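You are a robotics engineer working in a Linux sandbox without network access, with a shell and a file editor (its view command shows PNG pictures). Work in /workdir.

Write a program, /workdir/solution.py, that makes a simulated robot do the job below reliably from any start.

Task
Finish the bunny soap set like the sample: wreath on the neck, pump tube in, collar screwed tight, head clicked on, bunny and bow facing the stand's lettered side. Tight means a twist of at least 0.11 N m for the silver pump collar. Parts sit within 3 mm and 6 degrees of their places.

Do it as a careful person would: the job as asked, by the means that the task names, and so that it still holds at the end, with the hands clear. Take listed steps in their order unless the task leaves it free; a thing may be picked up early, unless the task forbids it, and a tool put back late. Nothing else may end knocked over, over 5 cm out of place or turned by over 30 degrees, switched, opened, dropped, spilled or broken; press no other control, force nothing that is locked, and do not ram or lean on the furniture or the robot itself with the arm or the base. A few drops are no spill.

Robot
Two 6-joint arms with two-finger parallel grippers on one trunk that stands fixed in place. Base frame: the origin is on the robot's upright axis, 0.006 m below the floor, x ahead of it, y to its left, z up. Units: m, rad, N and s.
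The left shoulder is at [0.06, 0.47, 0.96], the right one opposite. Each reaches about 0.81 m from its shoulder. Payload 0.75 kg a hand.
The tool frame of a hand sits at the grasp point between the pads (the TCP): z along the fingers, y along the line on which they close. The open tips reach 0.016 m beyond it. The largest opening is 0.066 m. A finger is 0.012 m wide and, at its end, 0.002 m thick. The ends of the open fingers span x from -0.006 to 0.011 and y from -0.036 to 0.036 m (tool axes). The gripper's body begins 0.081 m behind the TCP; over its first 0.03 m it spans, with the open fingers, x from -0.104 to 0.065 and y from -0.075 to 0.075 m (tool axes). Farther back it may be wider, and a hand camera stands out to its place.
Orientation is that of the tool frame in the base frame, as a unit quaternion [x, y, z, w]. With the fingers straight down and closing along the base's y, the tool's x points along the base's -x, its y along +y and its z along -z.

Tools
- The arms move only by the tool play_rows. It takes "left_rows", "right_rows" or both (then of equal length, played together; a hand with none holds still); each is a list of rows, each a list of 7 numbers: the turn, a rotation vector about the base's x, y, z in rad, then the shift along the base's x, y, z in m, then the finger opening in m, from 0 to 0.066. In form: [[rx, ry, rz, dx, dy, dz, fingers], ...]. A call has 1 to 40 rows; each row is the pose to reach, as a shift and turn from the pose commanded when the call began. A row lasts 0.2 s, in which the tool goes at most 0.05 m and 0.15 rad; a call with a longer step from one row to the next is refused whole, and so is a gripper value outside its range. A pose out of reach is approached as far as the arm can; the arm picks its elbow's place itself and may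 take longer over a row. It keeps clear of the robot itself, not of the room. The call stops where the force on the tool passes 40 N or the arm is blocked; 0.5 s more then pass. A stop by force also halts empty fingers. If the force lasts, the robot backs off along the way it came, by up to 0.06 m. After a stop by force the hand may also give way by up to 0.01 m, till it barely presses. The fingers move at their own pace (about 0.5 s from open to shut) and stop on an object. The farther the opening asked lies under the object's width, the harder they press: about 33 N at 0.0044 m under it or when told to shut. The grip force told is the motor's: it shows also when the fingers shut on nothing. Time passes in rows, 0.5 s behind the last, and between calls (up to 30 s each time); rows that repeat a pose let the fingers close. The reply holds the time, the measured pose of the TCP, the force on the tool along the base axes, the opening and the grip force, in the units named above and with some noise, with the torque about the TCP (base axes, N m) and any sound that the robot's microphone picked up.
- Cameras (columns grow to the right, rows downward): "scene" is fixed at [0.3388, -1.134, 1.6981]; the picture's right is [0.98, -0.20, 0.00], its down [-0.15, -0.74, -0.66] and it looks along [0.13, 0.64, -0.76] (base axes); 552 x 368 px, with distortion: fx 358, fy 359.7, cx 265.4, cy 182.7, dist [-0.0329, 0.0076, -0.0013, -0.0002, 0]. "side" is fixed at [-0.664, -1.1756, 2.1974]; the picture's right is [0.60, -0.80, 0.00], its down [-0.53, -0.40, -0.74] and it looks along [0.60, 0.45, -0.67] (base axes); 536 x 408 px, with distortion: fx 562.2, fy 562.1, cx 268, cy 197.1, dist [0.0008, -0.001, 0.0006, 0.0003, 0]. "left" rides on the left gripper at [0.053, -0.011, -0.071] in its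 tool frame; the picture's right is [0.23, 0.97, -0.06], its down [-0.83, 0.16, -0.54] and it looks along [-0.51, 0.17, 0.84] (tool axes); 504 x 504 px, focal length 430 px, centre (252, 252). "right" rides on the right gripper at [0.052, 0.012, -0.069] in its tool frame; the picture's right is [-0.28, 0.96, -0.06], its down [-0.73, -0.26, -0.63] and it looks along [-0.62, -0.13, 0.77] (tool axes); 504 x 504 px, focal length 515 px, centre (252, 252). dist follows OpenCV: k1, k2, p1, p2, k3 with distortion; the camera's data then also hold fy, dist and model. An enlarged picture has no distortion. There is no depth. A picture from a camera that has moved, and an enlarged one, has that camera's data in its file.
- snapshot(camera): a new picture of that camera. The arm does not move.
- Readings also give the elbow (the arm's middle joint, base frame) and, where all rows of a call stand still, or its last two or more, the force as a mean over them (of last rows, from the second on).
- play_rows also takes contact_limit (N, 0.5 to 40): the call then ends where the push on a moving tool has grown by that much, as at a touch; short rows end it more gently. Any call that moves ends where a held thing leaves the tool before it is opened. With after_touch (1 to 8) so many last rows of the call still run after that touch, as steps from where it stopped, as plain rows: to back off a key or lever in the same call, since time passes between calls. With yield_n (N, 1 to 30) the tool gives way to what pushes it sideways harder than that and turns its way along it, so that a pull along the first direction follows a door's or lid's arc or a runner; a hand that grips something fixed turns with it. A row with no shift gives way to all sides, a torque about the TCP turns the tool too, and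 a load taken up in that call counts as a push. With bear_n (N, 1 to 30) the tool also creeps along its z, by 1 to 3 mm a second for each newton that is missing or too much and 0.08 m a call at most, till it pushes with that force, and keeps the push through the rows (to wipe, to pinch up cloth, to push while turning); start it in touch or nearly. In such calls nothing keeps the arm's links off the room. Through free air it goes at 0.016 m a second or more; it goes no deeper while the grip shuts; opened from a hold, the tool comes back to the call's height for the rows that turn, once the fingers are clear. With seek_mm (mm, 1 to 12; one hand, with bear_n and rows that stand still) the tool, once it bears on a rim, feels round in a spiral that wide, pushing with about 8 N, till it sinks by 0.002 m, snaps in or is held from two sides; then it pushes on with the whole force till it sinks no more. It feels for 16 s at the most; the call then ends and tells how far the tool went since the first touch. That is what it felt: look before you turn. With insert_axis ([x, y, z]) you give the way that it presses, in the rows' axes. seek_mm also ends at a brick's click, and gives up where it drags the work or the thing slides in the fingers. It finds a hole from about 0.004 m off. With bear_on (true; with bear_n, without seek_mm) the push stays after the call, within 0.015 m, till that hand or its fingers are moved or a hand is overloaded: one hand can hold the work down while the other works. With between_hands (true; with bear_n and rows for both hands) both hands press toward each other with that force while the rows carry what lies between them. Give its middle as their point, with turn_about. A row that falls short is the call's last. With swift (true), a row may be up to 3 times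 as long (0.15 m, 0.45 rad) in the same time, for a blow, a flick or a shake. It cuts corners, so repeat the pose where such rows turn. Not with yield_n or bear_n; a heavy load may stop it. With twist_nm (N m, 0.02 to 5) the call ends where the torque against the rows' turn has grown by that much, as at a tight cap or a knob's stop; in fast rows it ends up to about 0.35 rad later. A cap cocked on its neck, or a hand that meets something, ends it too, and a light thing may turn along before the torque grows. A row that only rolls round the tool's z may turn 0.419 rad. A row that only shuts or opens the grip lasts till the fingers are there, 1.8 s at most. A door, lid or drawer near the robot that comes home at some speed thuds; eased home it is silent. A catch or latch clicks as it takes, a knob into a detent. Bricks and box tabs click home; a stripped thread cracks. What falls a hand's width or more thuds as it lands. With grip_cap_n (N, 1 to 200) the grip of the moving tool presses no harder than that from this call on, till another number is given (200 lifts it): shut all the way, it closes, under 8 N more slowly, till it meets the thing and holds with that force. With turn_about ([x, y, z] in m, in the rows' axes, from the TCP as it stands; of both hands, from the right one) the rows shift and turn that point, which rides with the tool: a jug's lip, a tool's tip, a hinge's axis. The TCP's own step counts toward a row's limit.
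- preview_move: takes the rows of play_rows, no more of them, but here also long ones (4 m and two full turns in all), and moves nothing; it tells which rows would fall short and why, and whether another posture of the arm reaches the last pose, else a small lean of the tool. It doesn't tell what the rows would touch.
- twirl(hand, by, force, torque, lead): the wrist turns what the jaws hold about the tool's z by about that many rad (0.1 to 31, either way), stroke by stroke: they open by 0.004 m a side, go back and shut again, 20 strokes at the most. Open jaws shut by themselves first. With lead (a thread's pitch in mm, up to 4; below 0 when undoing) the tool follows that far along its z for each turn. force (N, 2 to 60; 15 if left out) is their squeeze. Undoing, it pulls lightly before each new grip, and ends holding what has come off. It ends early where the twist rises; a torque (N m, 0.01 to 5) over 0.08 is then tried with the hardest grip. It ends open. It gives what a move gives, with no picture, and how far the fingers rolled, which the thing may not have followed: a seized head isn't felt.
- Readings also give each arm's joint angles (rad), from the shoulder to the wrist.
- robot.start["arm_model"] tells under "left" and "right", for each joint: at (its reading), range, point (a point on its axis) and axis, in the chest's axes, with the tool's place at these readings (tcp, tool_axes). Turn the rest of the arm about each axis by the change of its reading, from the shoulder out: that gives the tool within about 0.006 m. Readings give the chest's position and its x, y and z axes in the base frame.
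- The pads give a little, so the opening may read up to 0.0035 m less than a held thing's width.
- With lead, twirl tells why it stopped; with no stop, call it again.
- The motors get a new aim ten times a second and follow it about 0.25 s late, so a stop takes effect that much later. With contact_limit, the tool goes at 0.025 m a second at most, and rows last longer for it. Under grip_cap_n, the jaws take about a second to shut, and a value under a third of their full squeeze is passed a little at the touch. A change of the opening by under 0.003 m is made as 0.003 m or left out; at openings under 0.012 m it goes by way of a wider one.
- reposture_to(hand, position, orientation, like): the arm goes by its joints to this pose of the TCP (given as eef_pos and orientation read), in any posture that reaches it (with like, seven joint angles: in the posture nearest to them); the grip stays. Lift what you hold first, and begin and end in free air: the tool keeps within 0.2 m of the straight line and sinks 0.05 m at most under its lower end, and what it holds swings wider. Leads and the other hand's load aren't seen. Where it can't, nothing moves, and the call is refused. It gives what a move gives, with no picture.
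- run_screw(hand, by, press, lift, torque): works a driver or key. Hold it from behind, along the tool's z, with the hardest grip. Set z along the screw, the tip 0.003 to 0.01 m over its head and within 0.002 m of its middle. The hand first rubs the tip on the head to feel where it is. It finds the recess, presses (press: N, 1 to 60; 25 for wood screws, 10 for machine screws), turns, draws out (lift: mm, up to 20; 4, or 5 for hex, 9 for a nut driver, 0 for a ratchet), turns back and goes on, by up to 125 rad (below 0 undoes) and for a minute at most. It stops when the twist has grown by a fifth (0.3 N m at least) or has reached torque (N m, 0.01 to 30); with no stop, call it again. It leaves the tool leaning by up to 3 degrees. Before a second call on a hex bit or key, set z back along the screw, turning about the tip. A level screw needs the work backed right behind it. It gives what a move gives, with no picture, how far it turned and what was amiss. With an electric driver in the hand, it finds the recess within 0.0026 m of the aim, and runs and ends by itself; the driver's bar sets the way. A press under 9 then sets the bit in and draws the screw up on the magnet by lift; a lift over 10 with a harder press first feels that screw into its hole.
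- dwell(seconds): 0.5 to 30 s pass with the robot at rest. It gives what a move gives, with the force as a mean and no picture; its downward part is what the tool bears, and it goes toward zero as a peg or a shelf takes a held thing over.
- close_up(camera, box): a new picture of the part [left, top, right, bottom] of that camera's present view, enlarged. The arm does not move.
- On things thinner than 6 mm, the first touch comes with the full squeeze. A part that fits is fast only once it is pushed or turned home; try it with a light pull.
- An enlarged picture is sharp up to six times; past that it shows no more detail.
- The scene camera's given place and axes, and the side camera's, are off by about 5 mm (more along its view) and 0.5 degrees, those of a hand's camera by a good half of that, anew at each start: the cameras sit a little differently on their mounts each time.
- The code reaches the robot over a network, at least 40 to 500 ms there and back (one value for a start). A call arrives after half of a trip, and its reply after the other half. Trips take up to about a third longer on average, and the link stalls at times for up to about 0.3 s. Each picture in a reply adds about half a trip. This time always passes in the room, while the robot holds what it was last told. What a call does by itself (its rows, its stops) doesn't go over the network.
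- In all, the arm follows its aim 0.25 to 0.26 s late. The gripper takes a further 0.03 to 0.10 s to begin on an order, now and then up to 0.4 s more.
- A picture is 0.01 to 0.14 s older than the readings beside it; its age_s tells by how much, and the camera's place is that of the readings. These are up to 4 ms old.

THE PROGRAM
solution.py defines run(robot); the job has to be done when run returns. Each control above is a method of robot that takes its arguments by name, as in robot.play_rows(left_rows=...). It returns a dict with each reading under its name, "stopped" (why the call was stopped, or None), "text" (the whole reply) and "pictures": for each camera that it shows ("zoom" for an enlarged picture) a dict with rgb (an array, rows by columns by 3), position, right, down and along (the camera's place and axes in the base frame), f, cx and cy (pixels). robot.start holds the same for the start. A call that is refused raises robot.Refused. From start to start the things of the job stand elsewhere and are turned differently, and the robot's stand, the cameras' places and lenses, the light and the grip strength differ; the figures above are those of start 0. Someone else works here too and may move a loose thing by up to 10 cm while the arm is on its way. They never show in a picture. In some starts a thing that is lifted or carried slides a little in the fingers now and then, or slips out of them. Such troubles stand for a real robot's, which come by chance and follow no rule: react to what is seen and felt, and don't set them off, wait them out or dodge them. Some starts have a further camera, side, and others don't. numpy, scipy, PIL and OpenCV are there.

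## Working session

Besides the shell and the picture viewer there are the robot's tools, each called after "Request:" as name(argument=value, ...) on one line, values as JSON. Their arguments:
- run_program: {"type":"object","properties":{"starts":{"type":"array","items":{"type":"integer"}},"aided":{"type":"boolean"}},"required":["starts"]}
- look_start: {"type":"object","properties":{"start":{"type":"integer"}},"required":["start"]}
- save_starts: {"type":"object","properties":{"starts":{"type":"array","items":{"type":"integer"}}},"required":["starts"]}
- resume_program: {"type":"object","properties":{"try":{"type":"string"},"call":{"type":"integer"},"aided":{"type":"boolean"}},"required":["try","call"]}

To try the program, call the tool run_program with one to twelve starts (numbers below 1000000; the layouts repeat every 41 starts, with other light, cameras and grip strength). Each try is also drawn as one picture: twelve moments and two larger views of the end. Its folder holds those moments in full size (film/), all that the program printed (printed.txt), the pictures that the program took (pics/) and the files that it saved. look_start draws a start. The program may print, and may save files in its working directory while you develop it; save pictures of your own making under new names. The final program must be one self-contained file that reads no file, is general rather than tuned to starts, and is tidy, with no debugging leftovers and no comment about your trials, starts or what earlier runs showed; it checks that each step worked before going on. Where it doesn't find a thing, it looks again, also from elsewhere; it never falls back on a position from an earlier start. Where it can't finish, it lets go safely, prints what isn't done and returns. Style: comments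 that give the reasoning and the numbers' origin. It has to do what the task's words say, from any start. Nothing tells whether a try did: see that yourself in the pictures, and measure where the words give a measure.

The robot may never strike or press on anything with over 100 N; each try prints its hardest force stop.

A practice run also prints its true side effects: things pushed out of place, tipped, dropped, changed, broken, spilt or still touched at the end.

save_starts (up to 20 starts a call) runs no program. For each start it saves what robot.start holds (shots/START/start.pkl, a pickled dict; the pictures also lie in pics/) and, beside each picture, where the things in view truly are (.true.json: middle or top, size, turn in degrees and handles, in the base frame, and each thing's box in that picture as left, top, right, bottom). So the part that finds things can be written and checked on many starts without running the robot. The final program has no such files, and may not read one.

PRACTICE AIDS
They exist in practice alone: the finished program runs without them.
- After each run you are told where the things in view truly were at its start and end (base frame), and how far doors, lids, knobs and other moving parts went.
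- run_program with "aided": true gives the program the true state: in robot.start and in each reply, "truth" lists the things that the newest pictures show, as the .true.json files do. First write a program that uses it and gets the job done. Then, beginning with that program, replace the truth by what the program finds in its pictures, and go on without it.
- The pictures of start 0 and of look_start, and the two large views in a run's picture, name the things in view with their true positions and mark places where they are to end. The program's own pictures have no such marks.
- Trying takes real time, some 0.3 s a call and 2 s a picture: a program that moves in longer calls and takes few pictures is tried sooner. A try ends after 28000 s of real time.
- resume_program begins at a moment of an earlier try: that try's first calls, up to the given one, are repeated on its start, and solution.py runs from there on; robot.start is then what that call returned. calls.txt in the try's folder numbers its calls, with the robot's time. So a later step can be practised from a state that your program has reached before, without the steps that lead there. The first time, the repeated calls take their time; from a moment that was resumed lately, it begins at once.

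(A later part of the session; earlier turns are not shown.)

```bash
cd /workdir && ls && wc -l src/*.py && cat fin.sh b.sh m3.sh
```

```text
__pycache__
a1.py
a10.py
a2.py
a3.py
a4.py
a5.py
a6.py
a7.py
a8.py
a9.py
acc.py
b.sh
ba.py
d.sh
dev.py
dist.py
dl.py
ds
ds.py
ds1.txt
ds2.txt
e1.py
e2.py
e3.py
e4.py
e5.py
e6.py
e_vision.bak
ed.py
ev.py
f1.py
f10.py
f2.py
f3.py
f4.py
f5.py
f6.py
f7.py
f8.py
f9.py
fin.sh
fits.py
hz.py
jl.py
jumps.py
kinset.pkl
lay.py
lib.py
m3.sh
mm.sh
mock.py
mock2.py
mock3.py
mods.py
mont.py
par.json
pics
plot.py
rp.py
rp2.py
runs
s.sh
sheet.py
shots
shp.py
shp2.py
sl.py
sl2.py
sl3.py
sol_y3.py
solution.py
src
src_040
start0
t1.py
t10.py
t11.py
t12.py
t13.py
t14.py
t15.py
t16.py
t17.py
t18.py
t19.py
t2.py
t20.py
t21.py
t22.py
t23.py
t24.py
t25.py
t26.py
t26.sh
t27.py
t28.py
t29.py
t3.py
t30.py
t31.py
t4.py
t4.sh
t5.py
t6.py
t7.py
t8.py
t9.py
tr.py
v
x1.py
x2.py
x3.py
x4.py
x5.py
x6.py
x7.py
x8.py
x9.py
xlib.py
y1.py
y2.py
y3.py
y4.py
y5.py
yw.py
   229 src/a_geom.py
   120 src/b_parts.py
    78 src/c_kin.py
   161 src/d_belief.py
   353 src/e_vision.py
   380 src/f_motion.py
   288 src/g_plan.py
   205 src/h_scout.py
   500 src/i_job.py
  2314 total
#!/bin/bash
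cat src/[a-z]_*.py > solution.py && python3 -m py_compile solution.py && md5sum solution.py
#!/bin/bash
cat src/[a-z]_*.py dev.py ${1:-y1.py} > solution.py && python3 -m py_compile solution.py
#!/bin/bash
# m3.sh from to : only the seeds with troubles are listed
seq $1 $2 | xargs -n 4 -P 2 python3 mock3.py > /tmp/m3.txt 2>&1; grep -v "ok [0-9]*s$" /tmp/m3.txt | sort -n | cut -c1-260; echo "ok $(grep -c ' ok ' /tmp/m3.txt) fail $(grep -c FAIL /tmp/m3.txt)"
```

```bash
cd /workdir && cat src/f_motion.py
```

```text
# ----------------------------------------------------------------------------------------------
# Moving the arms
# ----------------------------------------------------------------------------------------------

WIDEST = .066
DOWN = pose(turn=np.diag([-1., 1., -1.]))  # fingers down, the camera on the -x side


class Trouble(Exception):
    """A step did not work out; it may be tried again."""


class NoWay(Trouble):
    """The arms can't do that as things stand; nothing has moved."""


class Lost(Trouble):
    """A thing is not where it was."""

    def __init__(self, name):
        super().__init__(f'the {name} is not to be seen where it should be')
        self.name = name


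def lattice(*spans, pitch=14):
    """Points on the surface of a box, from three (low, high) spans in mm."""
    grids = [np.linspace(a, b, int(abs(b - a) / pitch) + 2) for a, b in spans]
    return [p for p in itertools.product(*grids) if any(v in span for v, span in zip(p, spans))]


# Rail, motor and wrist, the bracket on one side and the camera on the other, in the tool's axes.
HAND_BODY = MM * np.vstack([lattice((-20, 32), (-75, 75), (-108, -81), pitch=18),
                            lattice((-30, 30), (-30, 30), (-230, -108), pitch=31),
                            lattice((-110, -35), (-24, 24), (-140, -96), pitch=26),
                            lattice((42, 67), (-24, 24), (-92, -64), pitch=17)])


def hand_points(opening):
    fingers = [finger(side, opening, z) for side in (-1, 1) for z in (16, 10, 3, -5, -14, -25, -36)]
    roots = [lattice((-23, 35), (side * (opening / MM / 2 + 6), side * (opening / MM / 2 + 24)), (-97, -46),
                     pitch=20) for side in (-1, 1)]
    return np.vstack([np.vstack(fingers + roots) * MM, HAND_BODY])


def bulk_points(name):
    return np.vstack([rounded(half_x, half_y, r, z)[:-1:3] + (x, y, 0)
                      for x, y, half_x, half_y, r, bottom, top in BULK[name]
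                      for z in np.linspace(bottom, top, int((top - bottom) / 20) + 2)])


def outside(hull, points):
    """How far points lie outside a convex outline on the table."""
    return (points[:, :2] @ hull.equations[:, :2].T + hull.equations[:, 2]).max(1)


class Obstacles:
    """All that one arm has to keep clear of, as it stands now; `alone` if the other will make way."""

    def __init__(self, belief, side, ignore=(), alone=False):
        self.side, self.mm, self.table = side, belief.mm, belief.table
        skipped = {*ignore, *belief.riders(side)}
        boxes = [(inv(belief.where(name)), box) for name in belief.parent if name not in skipped
                 for box in BULK[name]]
        boxes.append((np.eye(4), np.array([0, 0, .18, .6, .01, 0, .84]) / self.mm))  # the robot's platform
        self.back, self.boxes = (np.array(column, float) for column in zip(*boxes))
        self.known = ConvexHull(np.vstack([belief.ground, [(0, -.6), (0, .6), (.18, -.5), (.18, .5)]]))
        other = belief.postures[OTHER[side]]
        self.other = KDTree([SHOULDER[other.side]] if alone else np.vstack(
            [moved(belief.tool(other), hand_points(other.opening)), self.forearm(other.side, other.q)]))

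    @staticmethod
    def forearm(side, q):
        elbow, wrist, _ = links(side, q)
        across = unit(np.cross(wrist - elbow, UP))
        return np.vstack([np.linspace(elbow, wrist, 10) + .04 * out for out in (-UP, across, -across)])

    def distances(self, points):
        """From each box to each point."""
        local = (points @ self.back[:, :3, :3].transpose(0, 2, 1) + self.back[:, None, :3, 3]) / self.mm
        x, y, half_x, half_y, r, bottom, top = self.boxes.T[..., None]
        out = np.hypot(np.maximum(abs(local[..., 0] - x) - half_x + r, 0),
                       np.maximum(abs(local[..., 1] - y) - half_y + r, 0)) - r
        over = np.maximum(bottom - local[..., 2], local[..., 2] - top)
        gaps = np.hypot(np.maximum(out, 0), np.maximum(over, 0)) + np.minimum(np.maximum(out, over), 0)
        return gaps * self.mm

    def gaps(self, T, q, points):
        """From the hand's points (tool axes) and the forearm to all that is near. The table only
        counts for the hand's body, since the fingers work right on it."""
        points = np.vstack([moved(T, points), self.forearm(self.side, q)])
        to_arm = self.other.query(points, distance_upper_bound=.1)[0].min() - .025  # the robot's own margin
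        to_table = moved(T, HAND_BODY)[:, 2].min() - self.table
        # Craft supplies stand round the parts. They count as a bank that rises at 45 degrees to
        # 0.14 m; as it is only a guess, a hand may dip into it if there is no other way.
        bank = np.minimum(outside(self.known, points) - .012, .14)
        to_bank = np.min(points[:, 2] - self.table - bank, where=bank > 0, initial=1)
        return np.r_[self.distances(points).min(1), to_arm, to_table, max(to_bank, to_bank / 6) + .006]


def line(A, B, axis=UP, laps=0, step=.012, turn=.1):
    """Poses from A (left out) to B. The tool's `axis` swings the short way while the tool twists
    round it, the short way or with a lap more or less."""
    a, b = A[:3, :3] @ axis, B[:3, :3] @ axis
    twist = rotvec((swing(a, b) @ A[:3, :3]).T @ B[:3, :3]) @ axis + 2 * np.pi * laps
    swung, shift = rotvec(swing(a, b)), B[:3, 3] - A[:3, 3]
    count = int(max(norm(shift) / step, np.hypot(twist, norm(swung)) / turn)) + 1
    return [pose(A[:3, 3] + shift * t, rot(swung * t) @ A[:3, :3] @ rot(axis * twist * t))
            for t in np.arange(1, count + 1) / count]


class Router:
    """Finds an arm's way to a pose: short, but shy of things and of the table. A way is a list of
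    legs, and a leg a row of joint angles about 12 mm apart."""

    def __init__(self, arm, goal):
        belief = arm.belief
        self.arm, self.start, self.goal, self.slack = arm, arm.pose, goal, arm.slack
        self.obstacles, self.points = Obstacles(belief, arm.side), arm.points()
        self.errors = belief.base(arm.side), belief[arm.side + ' joints'], small(belief[arm.side + ' flex'])
        self.load = arm.load
        self.upright = belief.between(arm.side, self.load)[:3, 2] if self.load else UP  # in the tool's axes
        self.ends = arm.q, arm.reaches(goal, .12)
        if self.ends[1] is None or self.judge(self.ends[1])[0] < MM:
            raise NoWay(f'the {arm.side} arm can\'t get there')
        self.least = min(4 * MM, *(self.judge(q)[0] - MM for q in self.ends))

    def judge(self, q):
        """The gap round the arm at these angles, and their cost. A load stays upright; the bottle
        is brittle, so it also stays low, and goes round tall things rather than over them."""
        base, offsets, flex = self.errors
        T = base @ forward(self.arm.side, q + offsets) @ flex
        height = moved(T, self.points)[:, 2].min() - self.obstacles.table
        gap = min(self.obstacles.gaps(T, q, self.points).min(), height)
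        cost = 1 + 150 * np.exp(-max(gap, 0) / (4.5 * MM)) + 30 * (1 - T[2, :3] @ self.upright) * bool(self.load)
        return gap, cost + min((height / .04) ** 6, 30) * (self.load == 'bottle')

    def rated(self, way, before, limit=np.inf):
        """The cost of a way from the angles `before` on, and its legs as rows of (angles, gap)."""
        legs, total = [], 0
        for leg in way:
            legs.append([])
            for q in leg:
                if q is None or (excess(q) > self.slack).any() or abs(q - before).max() > .6:
                    return np.inf, None
                gap, cost = self.judge(q)
                total, before = total + cost, q
                if gap < self.least or total > limit:
                    return np.inf, None
                legs[-1].append((q, gap))
        return total, legs

    def plain(self, axis):
        """Up, across and down, twisting round the tool's `axis`; and round by the shoulder, where
        the arm is too short to rise, or to take a leaning hand round its load."""
        arm, start, goal, shoulder = self.arm, self.start, self.goal, SHOULDER[self.arm.side]
        inward = unit((2 * shoulder - start[:3, 3] - goal[:3, 3]) * [1, 1, 0])
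        bends = np.array([(0, 0, 0), (-.07, 0, 0), (.07, 0, 0)] + [inward * .1, inward * .2] * bool(self.load))

        def over(T, height):
            T = raised(T, max(height - T[2, 3], 0))
            outward = unit((T[:3, 3] - shoulder) * [1, 1, 0])
            shifted = (pose(outward * d) @ T for d in (0, -.015, -.03, -.05, -.08, .03, .06))
            return next((S for S in shifted if arm.reaches(S, .06) is not None), T)

        low, high = sorted([start[2, 3], goal[2, 3]])
        for height in [low, high, high + .01, *np.arange(high + .02, self.obstacles.table + .4, .025)]:
            A, B = over(start, height), over(goal, height)
            up, down = line(start, A), line(B, goal)
            for laps in (0, -1, 1):
                across = line(A, B, axis, laps)
                bows = np.sin(np.linspace(0, np.pi, len(across) + 1)[1:])
                for bend in bends:
                    legs = up, (pose(bend * k) @ T for k, T in zip(bows, across)), down
                    yield len(up + across + down), [map(arm.solve, leg) for leg in legs]

    def swerving(self):
        """By the joints, over the freest of many postures drawn by lot near either end."""
        def leg(a, b):
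            return np.linspace(a, b, int(norm((b - a) * [50, 50, 40, 17, 17, 10])) + 2)[1:]

        def freest(end):
            draws = end + np.random.default_rng(0).standard_normal((200, 6)) * np.linspace(.05, .3, 200)[:, None]
            options = [self.rated([leg(end, q)], end) for q in draws]
            options = [(cost - 5000 * min(legs[0][-1][1], .05), legs[0][-1][0]) for cost, legs in options if legs]
            return [end] + [q for _, q in sorted(options, key=lambda option: option[0])[:8]]

        for a, b in itertools.product(*map(freest, self.ends)):
            way = leg(self.ends[0], a), leg(a, b), leg(b, self.ends[1])
            yield sum(map(len, way)), way

    def best(self):
        best = np.inf, None
        for ways in (self.plain(self.upright), self.swerving()):
            for length, way in ways:
                if length < best[0]:
                    best = min(best, self.rated(way, self.ends[0], best[0]), key=lambda option: option[0])
            if best[1]:
                return best[1]
        raise NoWay(f'no free way for the {self.arm.side} arm')


class Arm:
    """Takes true poses, and makes up for what the soft joints fall short by."""

    # Friction lets a joint stand still while its command turns round and crosses twice this
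    # angle. These are the low ends of the range, so that making up for it doesn't overshoot.
    PLAY = np.array([.3, 10, 6, 2.5, 2.5, 1.5]) * 1e-3
    STIFFNESS = np.array([130, 200, 180, 35, 55, 7.])  # N m/rad, from force readings against lead
    # Joint angles in the free air before the chest, with the wrist bent down and bent up.
    FLIP = {1: np.array([1.2, -.1, 1.9, 0, 1.3, 0]), -1: np.array([1.2, 0, 2.1, 0, -.6, 0])}

    def __init__(self, robot, belief, side):
        self.robot, self.belief, self.side = robot, belief, side
        self.opening = WIDEST
        self.aim = self.q  # what the joints are told
        self.way = np.zeros(6)  # where in its play each joint is, -1 to 1

    @property
    def posture(self):
        return self.belief.postures[self.side]

    @property
    def pose(self):
        return self.belief.where(self.side)

    @property
    def bent(self):
        return 1 if self.posture.q[4] >= 0 else -1

    @property
    def q(self):
        q = inverse(self.side, self.posture.read, self.bent)
        return self.posture.q if q is None else q

    @property
    def bias(self):
        """How far the joints' commands lead them, apart from the play."""
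        return self.aim - self.q - self.PLAY * self.way

    @property
    def slack(self):
        """What a move may take of the joints' margins on its way: all, or what is taken already."""
        return np.maximum(.15, excess(self.q) + .05)

    @property
    def load(self):
        return next(iter(self.belief.riders(self.side)), None)

    def solve(self, T, bent=None):
        """The joint readings at which the tool truly has the pose T; None if it is too far."""
        belief, side = self.belief, self.side
        q = inverse(side, inv(belief.base(side)) @ T @ small(-belief[side + ' flex']), bent or self.bent)
        return None if q is None else q - belief[side + ' joints']

    def reaches(self, T, slack=0., bent=None):
        """Like solve, within the joints' ranges and `slack` of their margins."""
        q = self.solve(T, bent)
        return q if q is not None and (excess(q) <= slack).all() else None

    def call(self, control, **arguments):
        reply = getattr(self.robot, control)(**arguments)
        self.belief.read(reply)
        return reply

    def send(self, targets, bias=None, **options):
        """Plays joint targets, a row each. A given bias replaces the present one, which is how a
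        push is taken back."""
        bias, previous, poses = self.bias if bias is None else bias, self.q, [forward(self.side, self.aim)]
        for q in targets:
            self.way, previous = np.clip(self.way + (q - previous) / .0025, -1, 1), q
            self.aim = q + bias + self.PLAY * self.way
            poses += line(poses[-1], forward(self.side, self.aim), step=.045, turn=.145)
        for k in range(0, len(poses) - 1, 40):
            rows = [[*apart(poses[k], T).round(6).tolist(), float(self.opening)] for T in poses[k + 1:k + 41]]
            reply = self.call('play_rows', **{self.side + '_rows': rows}, **options)
            miss = apart(self.posture.read, poses[k + len(rows)])
            fell_short = 'out of reach' in reply['text'] and (norm(miss[:3]) > .08 or norm(miss[3:]) > .02)
            if reply['stopped'] or fell_short:
                self.aim, self.way = self.q, np.zeros(6)  # the command is now the reading
                if 'torque grew' in str(reply['stopped']):
                    break
                raise Trouble(reply['stopped'] or f'the {self.side} arm fell short')
        return reply

    def fingers(self, opening, **options):
        self.opening = float(np.clip(opening, 0, WIDEST))
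        return self.send([self.q] * 3, **options)

    def glide(self, goal, step=.008, **options):
        """Straight to a pose near by."""
        targets = [self.reaches(T, self.slack) for T in line(self.pose, goal, step=step)]
        if any(q is None for q in targets):
            raise NoWay(f'out of the {self.side} arm\'s reach')
        return self.send(targets, **options)

    def trim(self, goal, point=TIPS, within=.5 * MM, tries=6):
        """Brings a point of the tool over its place, using the waist and the wrist alone: the
        shoulder and the elbow carry the arm and stick too much for steps under a millimetre."""
        for _ in range(tries):
            q, at = self.q, pose(point)
            error = apart(self.pose @ at, goal @ at)
            if norm(error[3:5]) < within and abs(error[2]) < .02:
                return True
            J = arm_jacobian(self.side, q)
            J[3:] += np.cross(J[:3].T, self.pose[:3, :3] @ point).T
            J[:, 1:3] = 0
            weights = 1 / np.array([.015, .015, .01, .2 * MM, .2 * MM, 2 * MM])
            self.send([q + .7 * np.linalg.lstsq(J * weights[:, None], error * weights, rcond=None)[0]])
        return False

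    def sink(self, goal):
        """Straight down to a pose, or until something bears the hand with 5 N more than the joints'
        friction does. Returns the height that is left."""
        free, friction = self.bias, np.clip(self.posture.force[2], 2, 5)
        for _ in range(12):
            left, push = self.pose[2, 3] - goal[2, 3], self.posture.force[2] - friction
            if left < .7 * MM or push > 5:
                break
            self.glide(raised(goal, max(left - 7 * MM, 0)), step=.003)
        if push > 3:
            self.send([self.q], free)
        return left

    def press(self, newtons, over=None):
        """Pushes down harder by that much, without the soft wrist bending away; and, if it has
        crept aside, most of the way back over the given pose."""
        q = self.q
        if over is not None:
            q = q + .7 * (self.solve(raised(over, self.pose[2, 3] - over[2, 3])) - self.solve(self.pose))
        return self.send([q] * 2, self.bias - newtons * arm_jacobian(self.side, self.q)[5] / self.STIFFNESS)

    def roll(self, angle, step=.14, lead=0., **options):
        """Turns about the tool's own axis, sinking by `lead` for each full turn."""
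        sinking = (self.solve(raised(self.pose, -lead)) - self.solve(self.pose)) / (2 * np.pi)
        change = (sinking + SIGN[self.side] * np.eye(6)[5]) * angle
        return self.send(np.linspace(self.q, self.q + change, int(abs(angle) / step) + 2)[1:], **options)

    def points(self):
        """The hand and its load, in the tool's axes."""
        belief = self.belief
        return np.vstack([hand_points(self.posture.opening)] + [
            moved(belief.between(self.side, name), bulk_points(name) * belief.mm)
            for name in belief.riders(self.side)])

    def travel(self, goal):
        """Each leg is a call of its own, so that no corner is cut; fast only where there is room."""
        for leg in Router(self, goal).best():
            if abs(leg[-1][0] - self.q).max() < .004:
                continue
            targets = [self.q]
            for (q, gap), (following, _) in zip(leg, leg[1:]):
                step = apart(forward(self.side, targets[-1]), forward(self.side, following))
                if norm(step[3:]) > min(gap, .037) or norm(step[:3]) > .13:
                    targets.append(q)
            self.send(targets[1:] + [leg[-1][0]] * 2)

    def bend_wrist(self, bent):
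        """A level hand at table height needs the wrist bent up (-1); all else has it bent down."""
        if self.bent != bent:
            self.travel(forward(self.side, self.FLIP[self.bent]))
            T = forward(self.side, self.FLIP[bent])
            self.call('reposture_to', hand=self.side, position=T[:3, 3].tolist(),
                      orientation=Rotation.from_matrix(T[:3, :3]).as_quat().tolist(),
                      like=np.insert(self.FLIP[bent], 2, 0).tolist())
            self.aim, self.way = self.FLIP[bent], np.zeros(6)

    def heading(self, place):
        return np.arctan2(*(place - SHOULDER[self.side])[1::-1])

    def park(self):
        """Out of the other arm's way, with a load upright if that can be."""
        place = np.array([.33, -SIGN[self.side] * .36, self.belief.table + (.38 if self.load else .29)])
        self.bend_wrist(1)
        if norm(self.pose[:3, 3] - place) > .04:
            turns = sorted(np.arange(-3, 3.1, .5), key=abs) if self.load else []
            upright = (pose(place, rot(UP * turn) @ self.pose[:3, :3]) for turn in turns)
            self.travel(next((T for T in upright if self.reaches(T) is not None),
                             pose(place) @ about_z(self.heading(place)) @ DOWN))
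```

```bash
cd /workdir && cat src/g_plan.py src/c_kin.py
```

```text
# ----------------------------------------------------------------------------------------------
# Choosing grasps, places and viewpoints
# ----------------------------------------------------------------------------------------------

HEADINGS = np.arange(24) * 15 * DEG
PITCHES = np.arange(-4, 6) * 12 * DEG  # the hand leans toward its camera (+) or away from it
ALL_ROUND = range(24)

# Height of the fingers' ends and of what they pass on the way down (nominal mm), squeeze (N), and the
# width between the pads for each of the HEADINGS at which loops and spout are out of the way.
Grip = namedtuple('Grip', 'tips top force widths')
GRIPS = {
    'wreath': Grip(1, 12, 8, dict.fromkeys(ALL_ROUND, 58.4)),
    'tube': Grip(5, 37, 12, dict.fromkeys(ALL_ROUND, 14.8)),
    'collar': Grip(5, 16, 15, dict.fromkeys(ALL_ROUND, 33.3)),
    'bow': Grip(2, 14, 8, {6: 23, 18: 23, 0: 29.3, 12: 29.3}),
    'head': Grip(5, 18, 15, dict.fromkeys((23, 0, 1, 11, 12, 13), 22)),
    'soap': Grip(10, 20, 6, {0: 35.4, 12: 35.4, 6: 50, 18: 50}),
    'bottle': Grip(116.5, NECK_TOP, 30, dict.fromkeys(ALL_ROUND, 25.2)),
}
HARD = 200  # the grip_cap_n that lifts the cap
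STOPOVER = 3  # the cost of setting a part down on its way
LEEWAY = 3.5 * MM  # between an open finger and the part

# Heights over its place (nominal mm) at which a part is about to meet a rim, 5 mm before it does,
# and how well it has to be centred there (mm).
GATES = {'wreath': [(27, .4)], 'tube': [(122, 1.5), (36, .5)], 'collar': [(49, 1.5), (13, .4)],
         'bow': [(38, 1.5), (16, .4)], 'head': [(11, .3)], 'soap': [(12, .4)], 'bottle': [(11, .4)]}

# Where a part is to go: on what, at which pose (a function, as the belief keeps improving), and
# by which of the HEADINGS it may be turned from that.
Target = namedtuple('Target', 'onto at turns')
Move = namedtuple('Move', 'cost side heading pitch turn')


def leaning(heading, pitch):
    return about_z(heading) @ about_y(-pitch) @ DOWN


class Planner:
    """Rates the ways to do a step. A cost of 1 is about as bad as a hand that leans by 30 degrees."""

    def __init__(self, belief, eyes, arms):
        self.belief, self.eyes, self.arms = belief, eyes, arms
        self.failed = []  # (part, Move) that did not work out
        self.handle = 'bottle'  # the topmost part that is fast on the bottle

    def grip(self, name):
        if name == 'bow' and self.belief.parent['head']:  # the spout bars one side
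            return GRIPS[name]._replace(widths={heading: GRIPS[name].widths[heading] for heading in (0, 12)})
        if name != 'bottle' or self.handle == 'bottle':
            return GRIPS[name]
        grip, height = GRIPS[self.handle], SEATS[self.handle][1][2]
        return grip._replace(tips=grip.tips + height, top=max(grip.top + height, 163), force=HARD)

    def width(self, name, heading):
        return self.grip(name).widths[heading] * self.belief.mm

    def opening(self, name, heading=0):
        return min(self.width(name, heading) + 2 * LEEWAY, WIDEST)

    def lift(self, name):
        """How high over its place a part is taken before and after it is carried."""
        return .028 if name == 'bottle' else max(GATES[name][0][0] * self.belief.mm + .01, self.gate(name) + .02)

    def gate(self, name):
        """How far over their grasp the fingers are 5 mm clear of the part."""
        return (self.grip(name).top - self.grip(name).tips) * self.belief.mm + 5 * MM

    def grasp(self, name, heading, pitch):
        """The tool's pose in the part's axes: the middle of the pads' ends on the part's axis."""
        G = leaning(HEADINGS[heading], PITCHES[pitch]) @ pose(-np.array([3.2, 0, 14]) * MM)
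        lowest = moved(G, np.array(finger(1, 0, 16)) * MM)[:, 2].min()
        middle = -3.1 if name == 'bow' and heading in (0, 12) else 0  # between ring and knot
        return pose(np.array([0, middle, self.grip(name).tips]) * self.belief.mm - UP * lowest) @ G

    def side_hold(self, place, heading):
        """Round the belly. Any lower, and the camera would sweep the table; any higher or steeper,
        and the bracket would be in the way of the hand that screws."""
        return pose(place) @ self.belief.up(76) @ leaning(heading, 80 * DEG) @ pose(-np.array([3.2, 0, 12]) * MM)

    def strain(self, obstacles, poses, points, bent=1):
        """The cost of working between these poses: of little room, and of joints near their ends."""
        qs = [self.arms[obstacles.side].reaches(T, bent=bent) for T in poses]
        if any(q is None for q in qs) or np.ptp(qs, axis=0).max() > 1.5:
            return np.inf
        gaps = np.min([obstacles.gaps(T, q, points) for T, q in zip(poses, qs)], 0)
        angles = np.array(qs) * [1, 1, 1, 1, bent, 1]
        near_end = np.maximum(1 - np.minimum(angles - LOWEST, HIGHEST - angles).min(0) / .25, 0)
        near_end[2] += max(1.05 - angles[:, 2].min(), 0) * 2  # a nearly straight elbow moves in jerks
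        return np.sum(8 * np.exp(-gaps / (4 * MM))) + np.sum(near_end ** 2) if gaps.min() > -MM else np.inf

    def costs(self, name, T, turns=(0,)):
        """Of each turn, arm, heading and pitch, with the part at the pose T and turned so."""
        costs, known = np.full((len(turns), 2, len(HEADINGS), len(PITCHES)), np.inf), {}
        for k, side in enumerate(SIGN):
            obstacles = Obstacles(self.belief, side, self.belief.family(name), alone=True)
            for (n, turn), (heading, width) in itertools.product(enumerate(turns), self.grip(name).widths.items()):
                alike = side, (turn + heading) % len(HEADINGS), width
                if alike not in known:
                    points = hand_points(self.opening(name, heading))
                    tools = [T @ about_z(HEADINGS[turn]) @ self.grasp(name, heading, pitch)
                             for pitch in range(len(PITCHES))]
                    known[alike] = [self.strain(obstacles, [A, raised(A, self.lift(name))], points) for A in tools]
                costs[n, k, heading] = known[alike]
        return costs

    def costs_held(self, name, T, turns, held):
        """The same for a part that a hand holds already, as it truly lies in the fingers."""
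        costs = np.full((len(turns), 2, len(HEADINGS), len(PITCHES)), np.inf)
        obstacles = Obstacles(self.belief, held.side, alone=True)
        points = hand_points(self.opening(name, held.heading))
        tools = [T @ about_z(HEADINGS[turn]) @ self.belief.between(name, held.side) for turn in turns]
        costs[:, list(SIGN).index(held.side), held.heading, held.pitch] = [
            self.strain(obstacles, [A, raised(A, self.lift(name))], points) for A in tools]
        return costs

    def blindness(self, name):
        """The cost, by arm and pitch, of what lies under the fingers being out of the picture."""
        under = UP * (self.gate(name) + (.003 if name == 'bottle' else .012))
        points = TIPS + np.array([under @ about_y(-pitch)[:3, :3] for pitch in PITCHES])
        pixels = [self.eyes.frame(side, 0).pixels(moved(inv(self.belief.mount(side)), points)) for side in SIGN]
        return np.maximum(20 - np.min(pixels, -1), 0) / 30

    def detours(self, name, target):
        """The cost of a leaning hand going the long way round its load, since the wrist can't roll on."""
        def rolls(T, turn):
            return wrap(np.array([yaw_of(T) + HEADINGS[turn] + HEADINGS - self.arms[side].heading(T[:3, 3])
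                                  for side in SIGN]))

        far = [abs(rolls(target.at(), turn) - rolls(self.belief.where(name), 0)) > np.pi for turn in target.turns]
        return np.multiply.outer(far, 4 * abs(PITCHES))

    def carry(self, name, here, there, turns):
        """The best Move from the costs where the part is to the costs of the turns where it goes."""
        widths = np.array([self.grip(name).widths.get(heading, np.inf) for heading in ALL_ROUND])
        own = (PITCHES / (30 * DEG)) ** 2 + 2 * (widths > widths.min())[:, None]
        if name == 'bow':  # leaning toward the front, the fingers would crush the loops
            own[np.outer(np.sin(HEADINGS), PITCHES) > .01] = np.inf
        total = here + own + self.blindness(name)[:, None] + there
        for move in [move for part, move in self.failed if part == name]:
            total[:, list(SIGN).index(move.side), move.heading, move.pitch] += 3
        turn, side, heading, pitch = np.unravel_index(total.argmin(), total.shape)
        return Move(total.min(), list(SIGN)[side], heading, pitch, turns[turn])

    def on_table(self, place, yaw=0., turns=(0,)):
        return Target(None, lambda: pose((*place[:2], self.belief.table), (0, 0, yaw)), turns)

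    def spots(self, name):
        """Free places on the table for a part, and the room that it has at each."""
        belief = self.belief
        grid = np.mgrid[.2:.6:.01, -.4:.4:.01].reshape(2, -1).T
        places = np.c_[grid, np.full(len(grid), belief.table)]
        places = places[outside(ConvexHull(belief.ground), places) < -.01]
        obstacles = Obstacles(belief, 'left', belief.family(name))
        room = np.min([obstacles.distances(places + UP * height).min(0) for height in (.003, .04)], 0)
        room -= BULK[name][name == 'bottle'][3] * belief.mm
        return places[room > .005], room[room > .005]

    def choose(self, name, target, held=None):
        """The next Move toward a target, and where it ends: at the target, or on the table for the
        other hand or another grasp to take over. `held` is the Move with which a hand holds it."""
        belief = self.belief
        there = self.costs(name, target.at(), target.turns)
        if held:
            here = np.zeros_like(there[0])
            direct = self.costs_held(name, target.at(), target.turns, held) + STOPOVER * self.failed.count((name, held))
        else:
            here = self.costs(name, belief.where(name))[0]
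            direct = there + self.detours(name, target)
        move = self.carry(name, here, direct, target.turns)
        best = move.cost, move, target
        if move.cost > here.min() + there.min() + STOPOVER and name != 'tube':  # the tube doesn't stand by itself
            best = min([best, *self.stopovers(name, here, there, target.turns, held)], key=lambda option: option[0])
        if best[0] == np.inf:
            raise NoWay(f'no way to take the {name} to its place')
        return best[1:]

    def stopovers(self, name, here, there, turns, held):
        """The likeliest places for setting a part down on its way, as (cost, first Move, Target)."""
        belief = self.belief
        places, room = self.spots(name)
        sides = [list(SIGN)[costs.min((1, 2)).argmin()] for costs in (here, there.min(0))]
        far = [np.maximum(norm((places - SHOULDER[side])[:, :2], axis=1) - .53, 0) for side in sides]
        promise = sum(far) / .04 + 4 * np.exp(-room / .012) + norm(places - belief.where(name)[:3, 3], axis=1)
        obstacles = Obstacles(belief, 'left', belief.family(name))
        for _ in range(8):
            if not np.isfinite(promise).any():
                return
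            place = places[promise.argmin()]
            promise[norm(places - place, axis=1) < .025] = np.inf
            spot = self.costs(name, pose(place), ALL_ROUND)
            down = self.costs_held(name, pose(place), ALL_ROUND, held) if held else spot
            for turn in ALL_ROUND:
                target = self.on_table(place, turns=(turn,))
                gap = obstacles.distances(moved(pose(place, UP * HEADINGS[turn]), bulk_points(name) * belief.mm)).min()
                first = self.carry(name, here, down[[turn]], target.turns)
                second = self.carry(name, spot[turn], there, turns)
                if gap > 4 * MM:
                    yield STOPOVER + first.cost + second.cost + 8 * np.exp(-gap / (4 * MM)), first, target

    def cost(self, name, target):
        try:
            return self.choose(name, target)[0].cost
        except NoWay:
            return np.inf

    def clearing(self, name, target):
        """If the hands can hardly get at a part: the neighbour that should make way, and a Target for
        it. The bottle can't be carried between bow and head: the loops cover the collar."""
        belief, place = self.belief, self.belief.where(name)[:3, 3]

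        def cost_with(other, T):
            state = belief.save()
            belief.put(other, None, lambda: T)
            cost = self.cost(name, target)
            belief.restore(state)
            return cost + STOPOVER

        if self.costs(name, belief.where(name)).min() < STOPOVER:
            return None
        now = self.cost(name, target)
        loose = [other for other in GRIPS if belief.parent[other] is None and other not in (name, 'tube')
                 and (other, name) != ('bottle', 'head')]
        for other in sorted(loose, key=lambda other: norm(belief.where(other)[:3, 3] - place))[:3]:
            if cost_with(other, pose(UP * 2)) < now:
                places, room = self.spots(other)
                promise = np.minimum(room, .03) + .2 * np.minimum(norm(places - place, axis=1), .15)
                for spot in places[np.argsort(-promise)[:80:10]]:
                    aside = self.on_table(spot, yaw_of(belief.where(other)))
                    if cost_with(other, aside.at()) + self.cost(other, aside) < now:
                        return other, aside
        return None

    def bench(self, side):
        """Where the bottle should stand for this hand to work on it from straight above while the
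        other holds it, and from which heading that one comes. The place is None if it can stay."""
        belief = self.belief
        ignore = belief.family('bottle') + ['tube', 'collar']  # these will be on the bottle by then
        above, beside = (Obstacles(belief, s, ignore, alone=True) for s in (side, OTHER[side]))
        points = hand_points(WIDEST)

        def rated(place):
            tools = [pose(place) @ leaning(self.arms[side].heading(place) + turn, 0) for turn in (-2.4, -.8, .8, 2.4)]
            cost = max(self.strain(above, [belief.up(z) @ T for z in (136, 205)], points) for T in tools)
            headings = self.arms[OTHER[side]].heading(place) + np.arange(-5, 6) * .14
            if cost == np.inf:
                return cost, None
            holds = [self.side_hold(place, heading) for heading in headings]
            costs = [self.strain(beside, [T @ pose(-UP * back) for back in (0, .035, .07)], points, -1) for T in holds]
            costs += abs(headings - headings.mean())
            return cost + costs.min(), headings[costs.argmin()]

        best = (*rated(belief.where('bottle')[:3, 3]), None)
        if best[0] > 4 and belief.parent['tube'] != 'bottle':
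            for place, room in zip(*self.spots('bottle')):
                extra = 4 + 8 * np.exp(-room / (5 * MM))
                if extra < best[0]:
                    cost, heading = rated(place)
                    best = min(best, (cost + extra, heading, place), key=lambda option: option[0])
        if best[0] == np.inf:
            raise NoWay('no place where both hands can get at the bottle')
        return best[2], best[1]

    def viewpoints(self, point, ignore, slant, azimuth=None, distance=.17):
        """(Arm, pose) from which a free hand's camera sees a point between its open fingers, the
        best first: looking `slant` away from straight down and, if given, toward `azimuth`."""
        options = []
        for arm in [arm for arm in self.arms.values() if not arm.load]:
            eye = self.belief.mount(arm.side)[:3, 3]
            ray = unit(TIPS - eye)
            obstacles = Obstacles(self.belief, arm.side, alone=not self.arms[OTHER[arm.side]].load)
            for heading, pitch, farther in itertools.product(HEADINGS, PITCHES, (1, 1.4, 2)):
                T = pose(point) @ leaning(heading, pitch) @ pose(-eye - ray * distance * farther)
                q, along = arm.reaches(T, bent=1), T[:3, :3] @ ray
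                if q is not None:
                    toward = np.arctan2(along[1], along[0]) if azimuth is None else azimuth
                    cost = 4 * norm(along - leaning(toward, slant)[:3, 2]) + farther + .15 * norm(q - arm.q)
                    options.append((cost, arm, obstacles, T, q, moved(T, eye)))
        things, points = Obstacles(self.belief, 'left', ignore), hand_points(WIDEST)
        for _, arm, obstacles, T, q, eye in sorted(options, key=lambda option: option[0]):
            sight = np.linspace(point, eye, 25)
            past_hand = obstacles.other.query(sight)[0]  # the other hand may be at work right by the point
            if (things.distances(sight[4:]).min() > .012 and past_hand.min() > min(.035, .6 * past_hand[0])
                    and obstacles.gaps(T, q, points).min() > .025 and moved(T, TIPS)[2] > self.belief.table + .04):
                yield arm, T


# ----------------------------------------------------------------------------------------------
# The arms' geometry (from robot.start['arm_model'])
# ----------------------------------------------------------------------------------------------

SIGN = {'left': -1, 'right': 1}  # the left arm counts its rolls the other way
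OTHER = {'left': 'right', 'right': 'left'}
SHOULDER = {side: np.array([.06, -sign * .47, .96]) for side, sign in SIGN.items()}
UPPER_ARM, CRANK, FOREARM, HAND = .30594, .1974, .3, .2
# The joints' ranges less a margin. The elbow and the wrist also stay clear of their straight
# positions, where a small step of the tool needs a large one of the joints.
LOWEST = np.array([-1.2, -.9, .56, -1.9, .3, -2.95])
HIGHEST = np.array([1.75, 1.19, 2.6, 1.9, 2.14, 2.95])
MARGINS = np.array([(1, 1, .35, 1, 1, 1), (1, .2, 1, 1, .3, .6)])  # their relative sizes, below and above


def links(side, q):
    """The elbow's and the wrist's place, and the tool's pose, at the joint angles q."""
    s = SIGN[side]
    out = np.array([np.cos(q[0]), s * np.sin(q[0]), 0])
    elbow = SHOULDER[side] + UPPER_ARM * (out * np.sin(q[1] + CRANK) + UP * np.cos(q[1] + CRANK))
    R = rot((0, 0, s * q[0])) @ rot((0, q[1] + q[2], 0))
    wrist = elbow + FOREARM * R[:, 2]
    R = R @ rot((0, 0, s * q[3])) @ rot((0, q[4], 0)) @ rot((0, 0, s * q[5]))
    return elbow, wrist, pose(wrist + HAND * R[:, 2], R)


def excess(q):
    """How far joint angles reach into each of those margins (rad), and the elbow into the unseen
    room beside the robot."""
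    angles = q * [1, 1, 1, 1, np.sign(q[4]), 1]
    beside = -UPPER_ARM * np.sin(q[1] + CRANK) * np.sin(q[0])
    return np.append([LOWEST - angles, angles - HIGHEST] / MARGINS, (beside - .025) / .1)


def forward(side, q):
    return links(side, q)[2]


def inverse(side, T, bent=1):
    """The joint angles that give the tool's pose T, with the elbow up and the wrist bent down (1)
    or up (-1); None if it is too far."""
    s = SIGN[side]
    wrist = T[:3, 3] - HAND * T[:3, 2] - SHOULDER[side]
    reach, heading = norm(wrist), np.arctan2(wrist[1], wrist[0])
    if not .1 < reach < UPPER_ARM + FOREARM:
        return None
    bend = np.arccos((reach ** 2 - UPPER_ARM ** 2 - FOREARM ** 2) / (2 * UPPER_ARM * FOREARM))
    lean = np.arccos(wrist[2] / reach) - np.arctan2(FOREARM * np.sin(bend), UPPER_ARM + FOREARM * np.cos(bend))
    R = (rot((0, 0, heading)) @ rot((0, lean + bend, 0))).T @ T[:3, :3]
    return np.array([s * heading, lean - CRANK, bend + CRANK, s * np.arctan2(bent * R[1, 2], bent * R[0, 2]),
                     bent * tilt_of(R), s * np.arctan2(bent * R[2, 1], -bent * R[2, 0])])


def arm_jacobian(side, q):
    T = forward(side, q)
    return np.transpose([apart(T, forward(side, q + step)) / 1e-5 for step in np.eye(6) * 1e-5])


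class Posture:
    """What a reply tells of one arm."""

    def __init__(self, reply, side):
        self.side = side
        self.q = np.delete(np.array(reply[side + '_joint angles'], float), 2)  # the third is a dummy
        self.update(pose(reply[side + '_eef_pos'], Rotation.from_quat(reply[side + '_orientation']).as_matrix()))
        self.opening, self.squeeze = reply[side + '_opening'], reply[side + '_gripper_force']
        self.force, self.torque = np.array(reply[side + '_contact_force']), np.array(reply[side + '_wrist_torque'])

    def update(self, read):
        self.read = read
        self.finer = inv(forward(self.side, self.q)) @ read  # the pose is read finer than the joints


def camera_pose(picture):
    axes = np.transpose([picture['right'], picture['down'], picture['along']])
    return pose(picture['position'], Rotation.from_matrix(axes).as_matrix())
```

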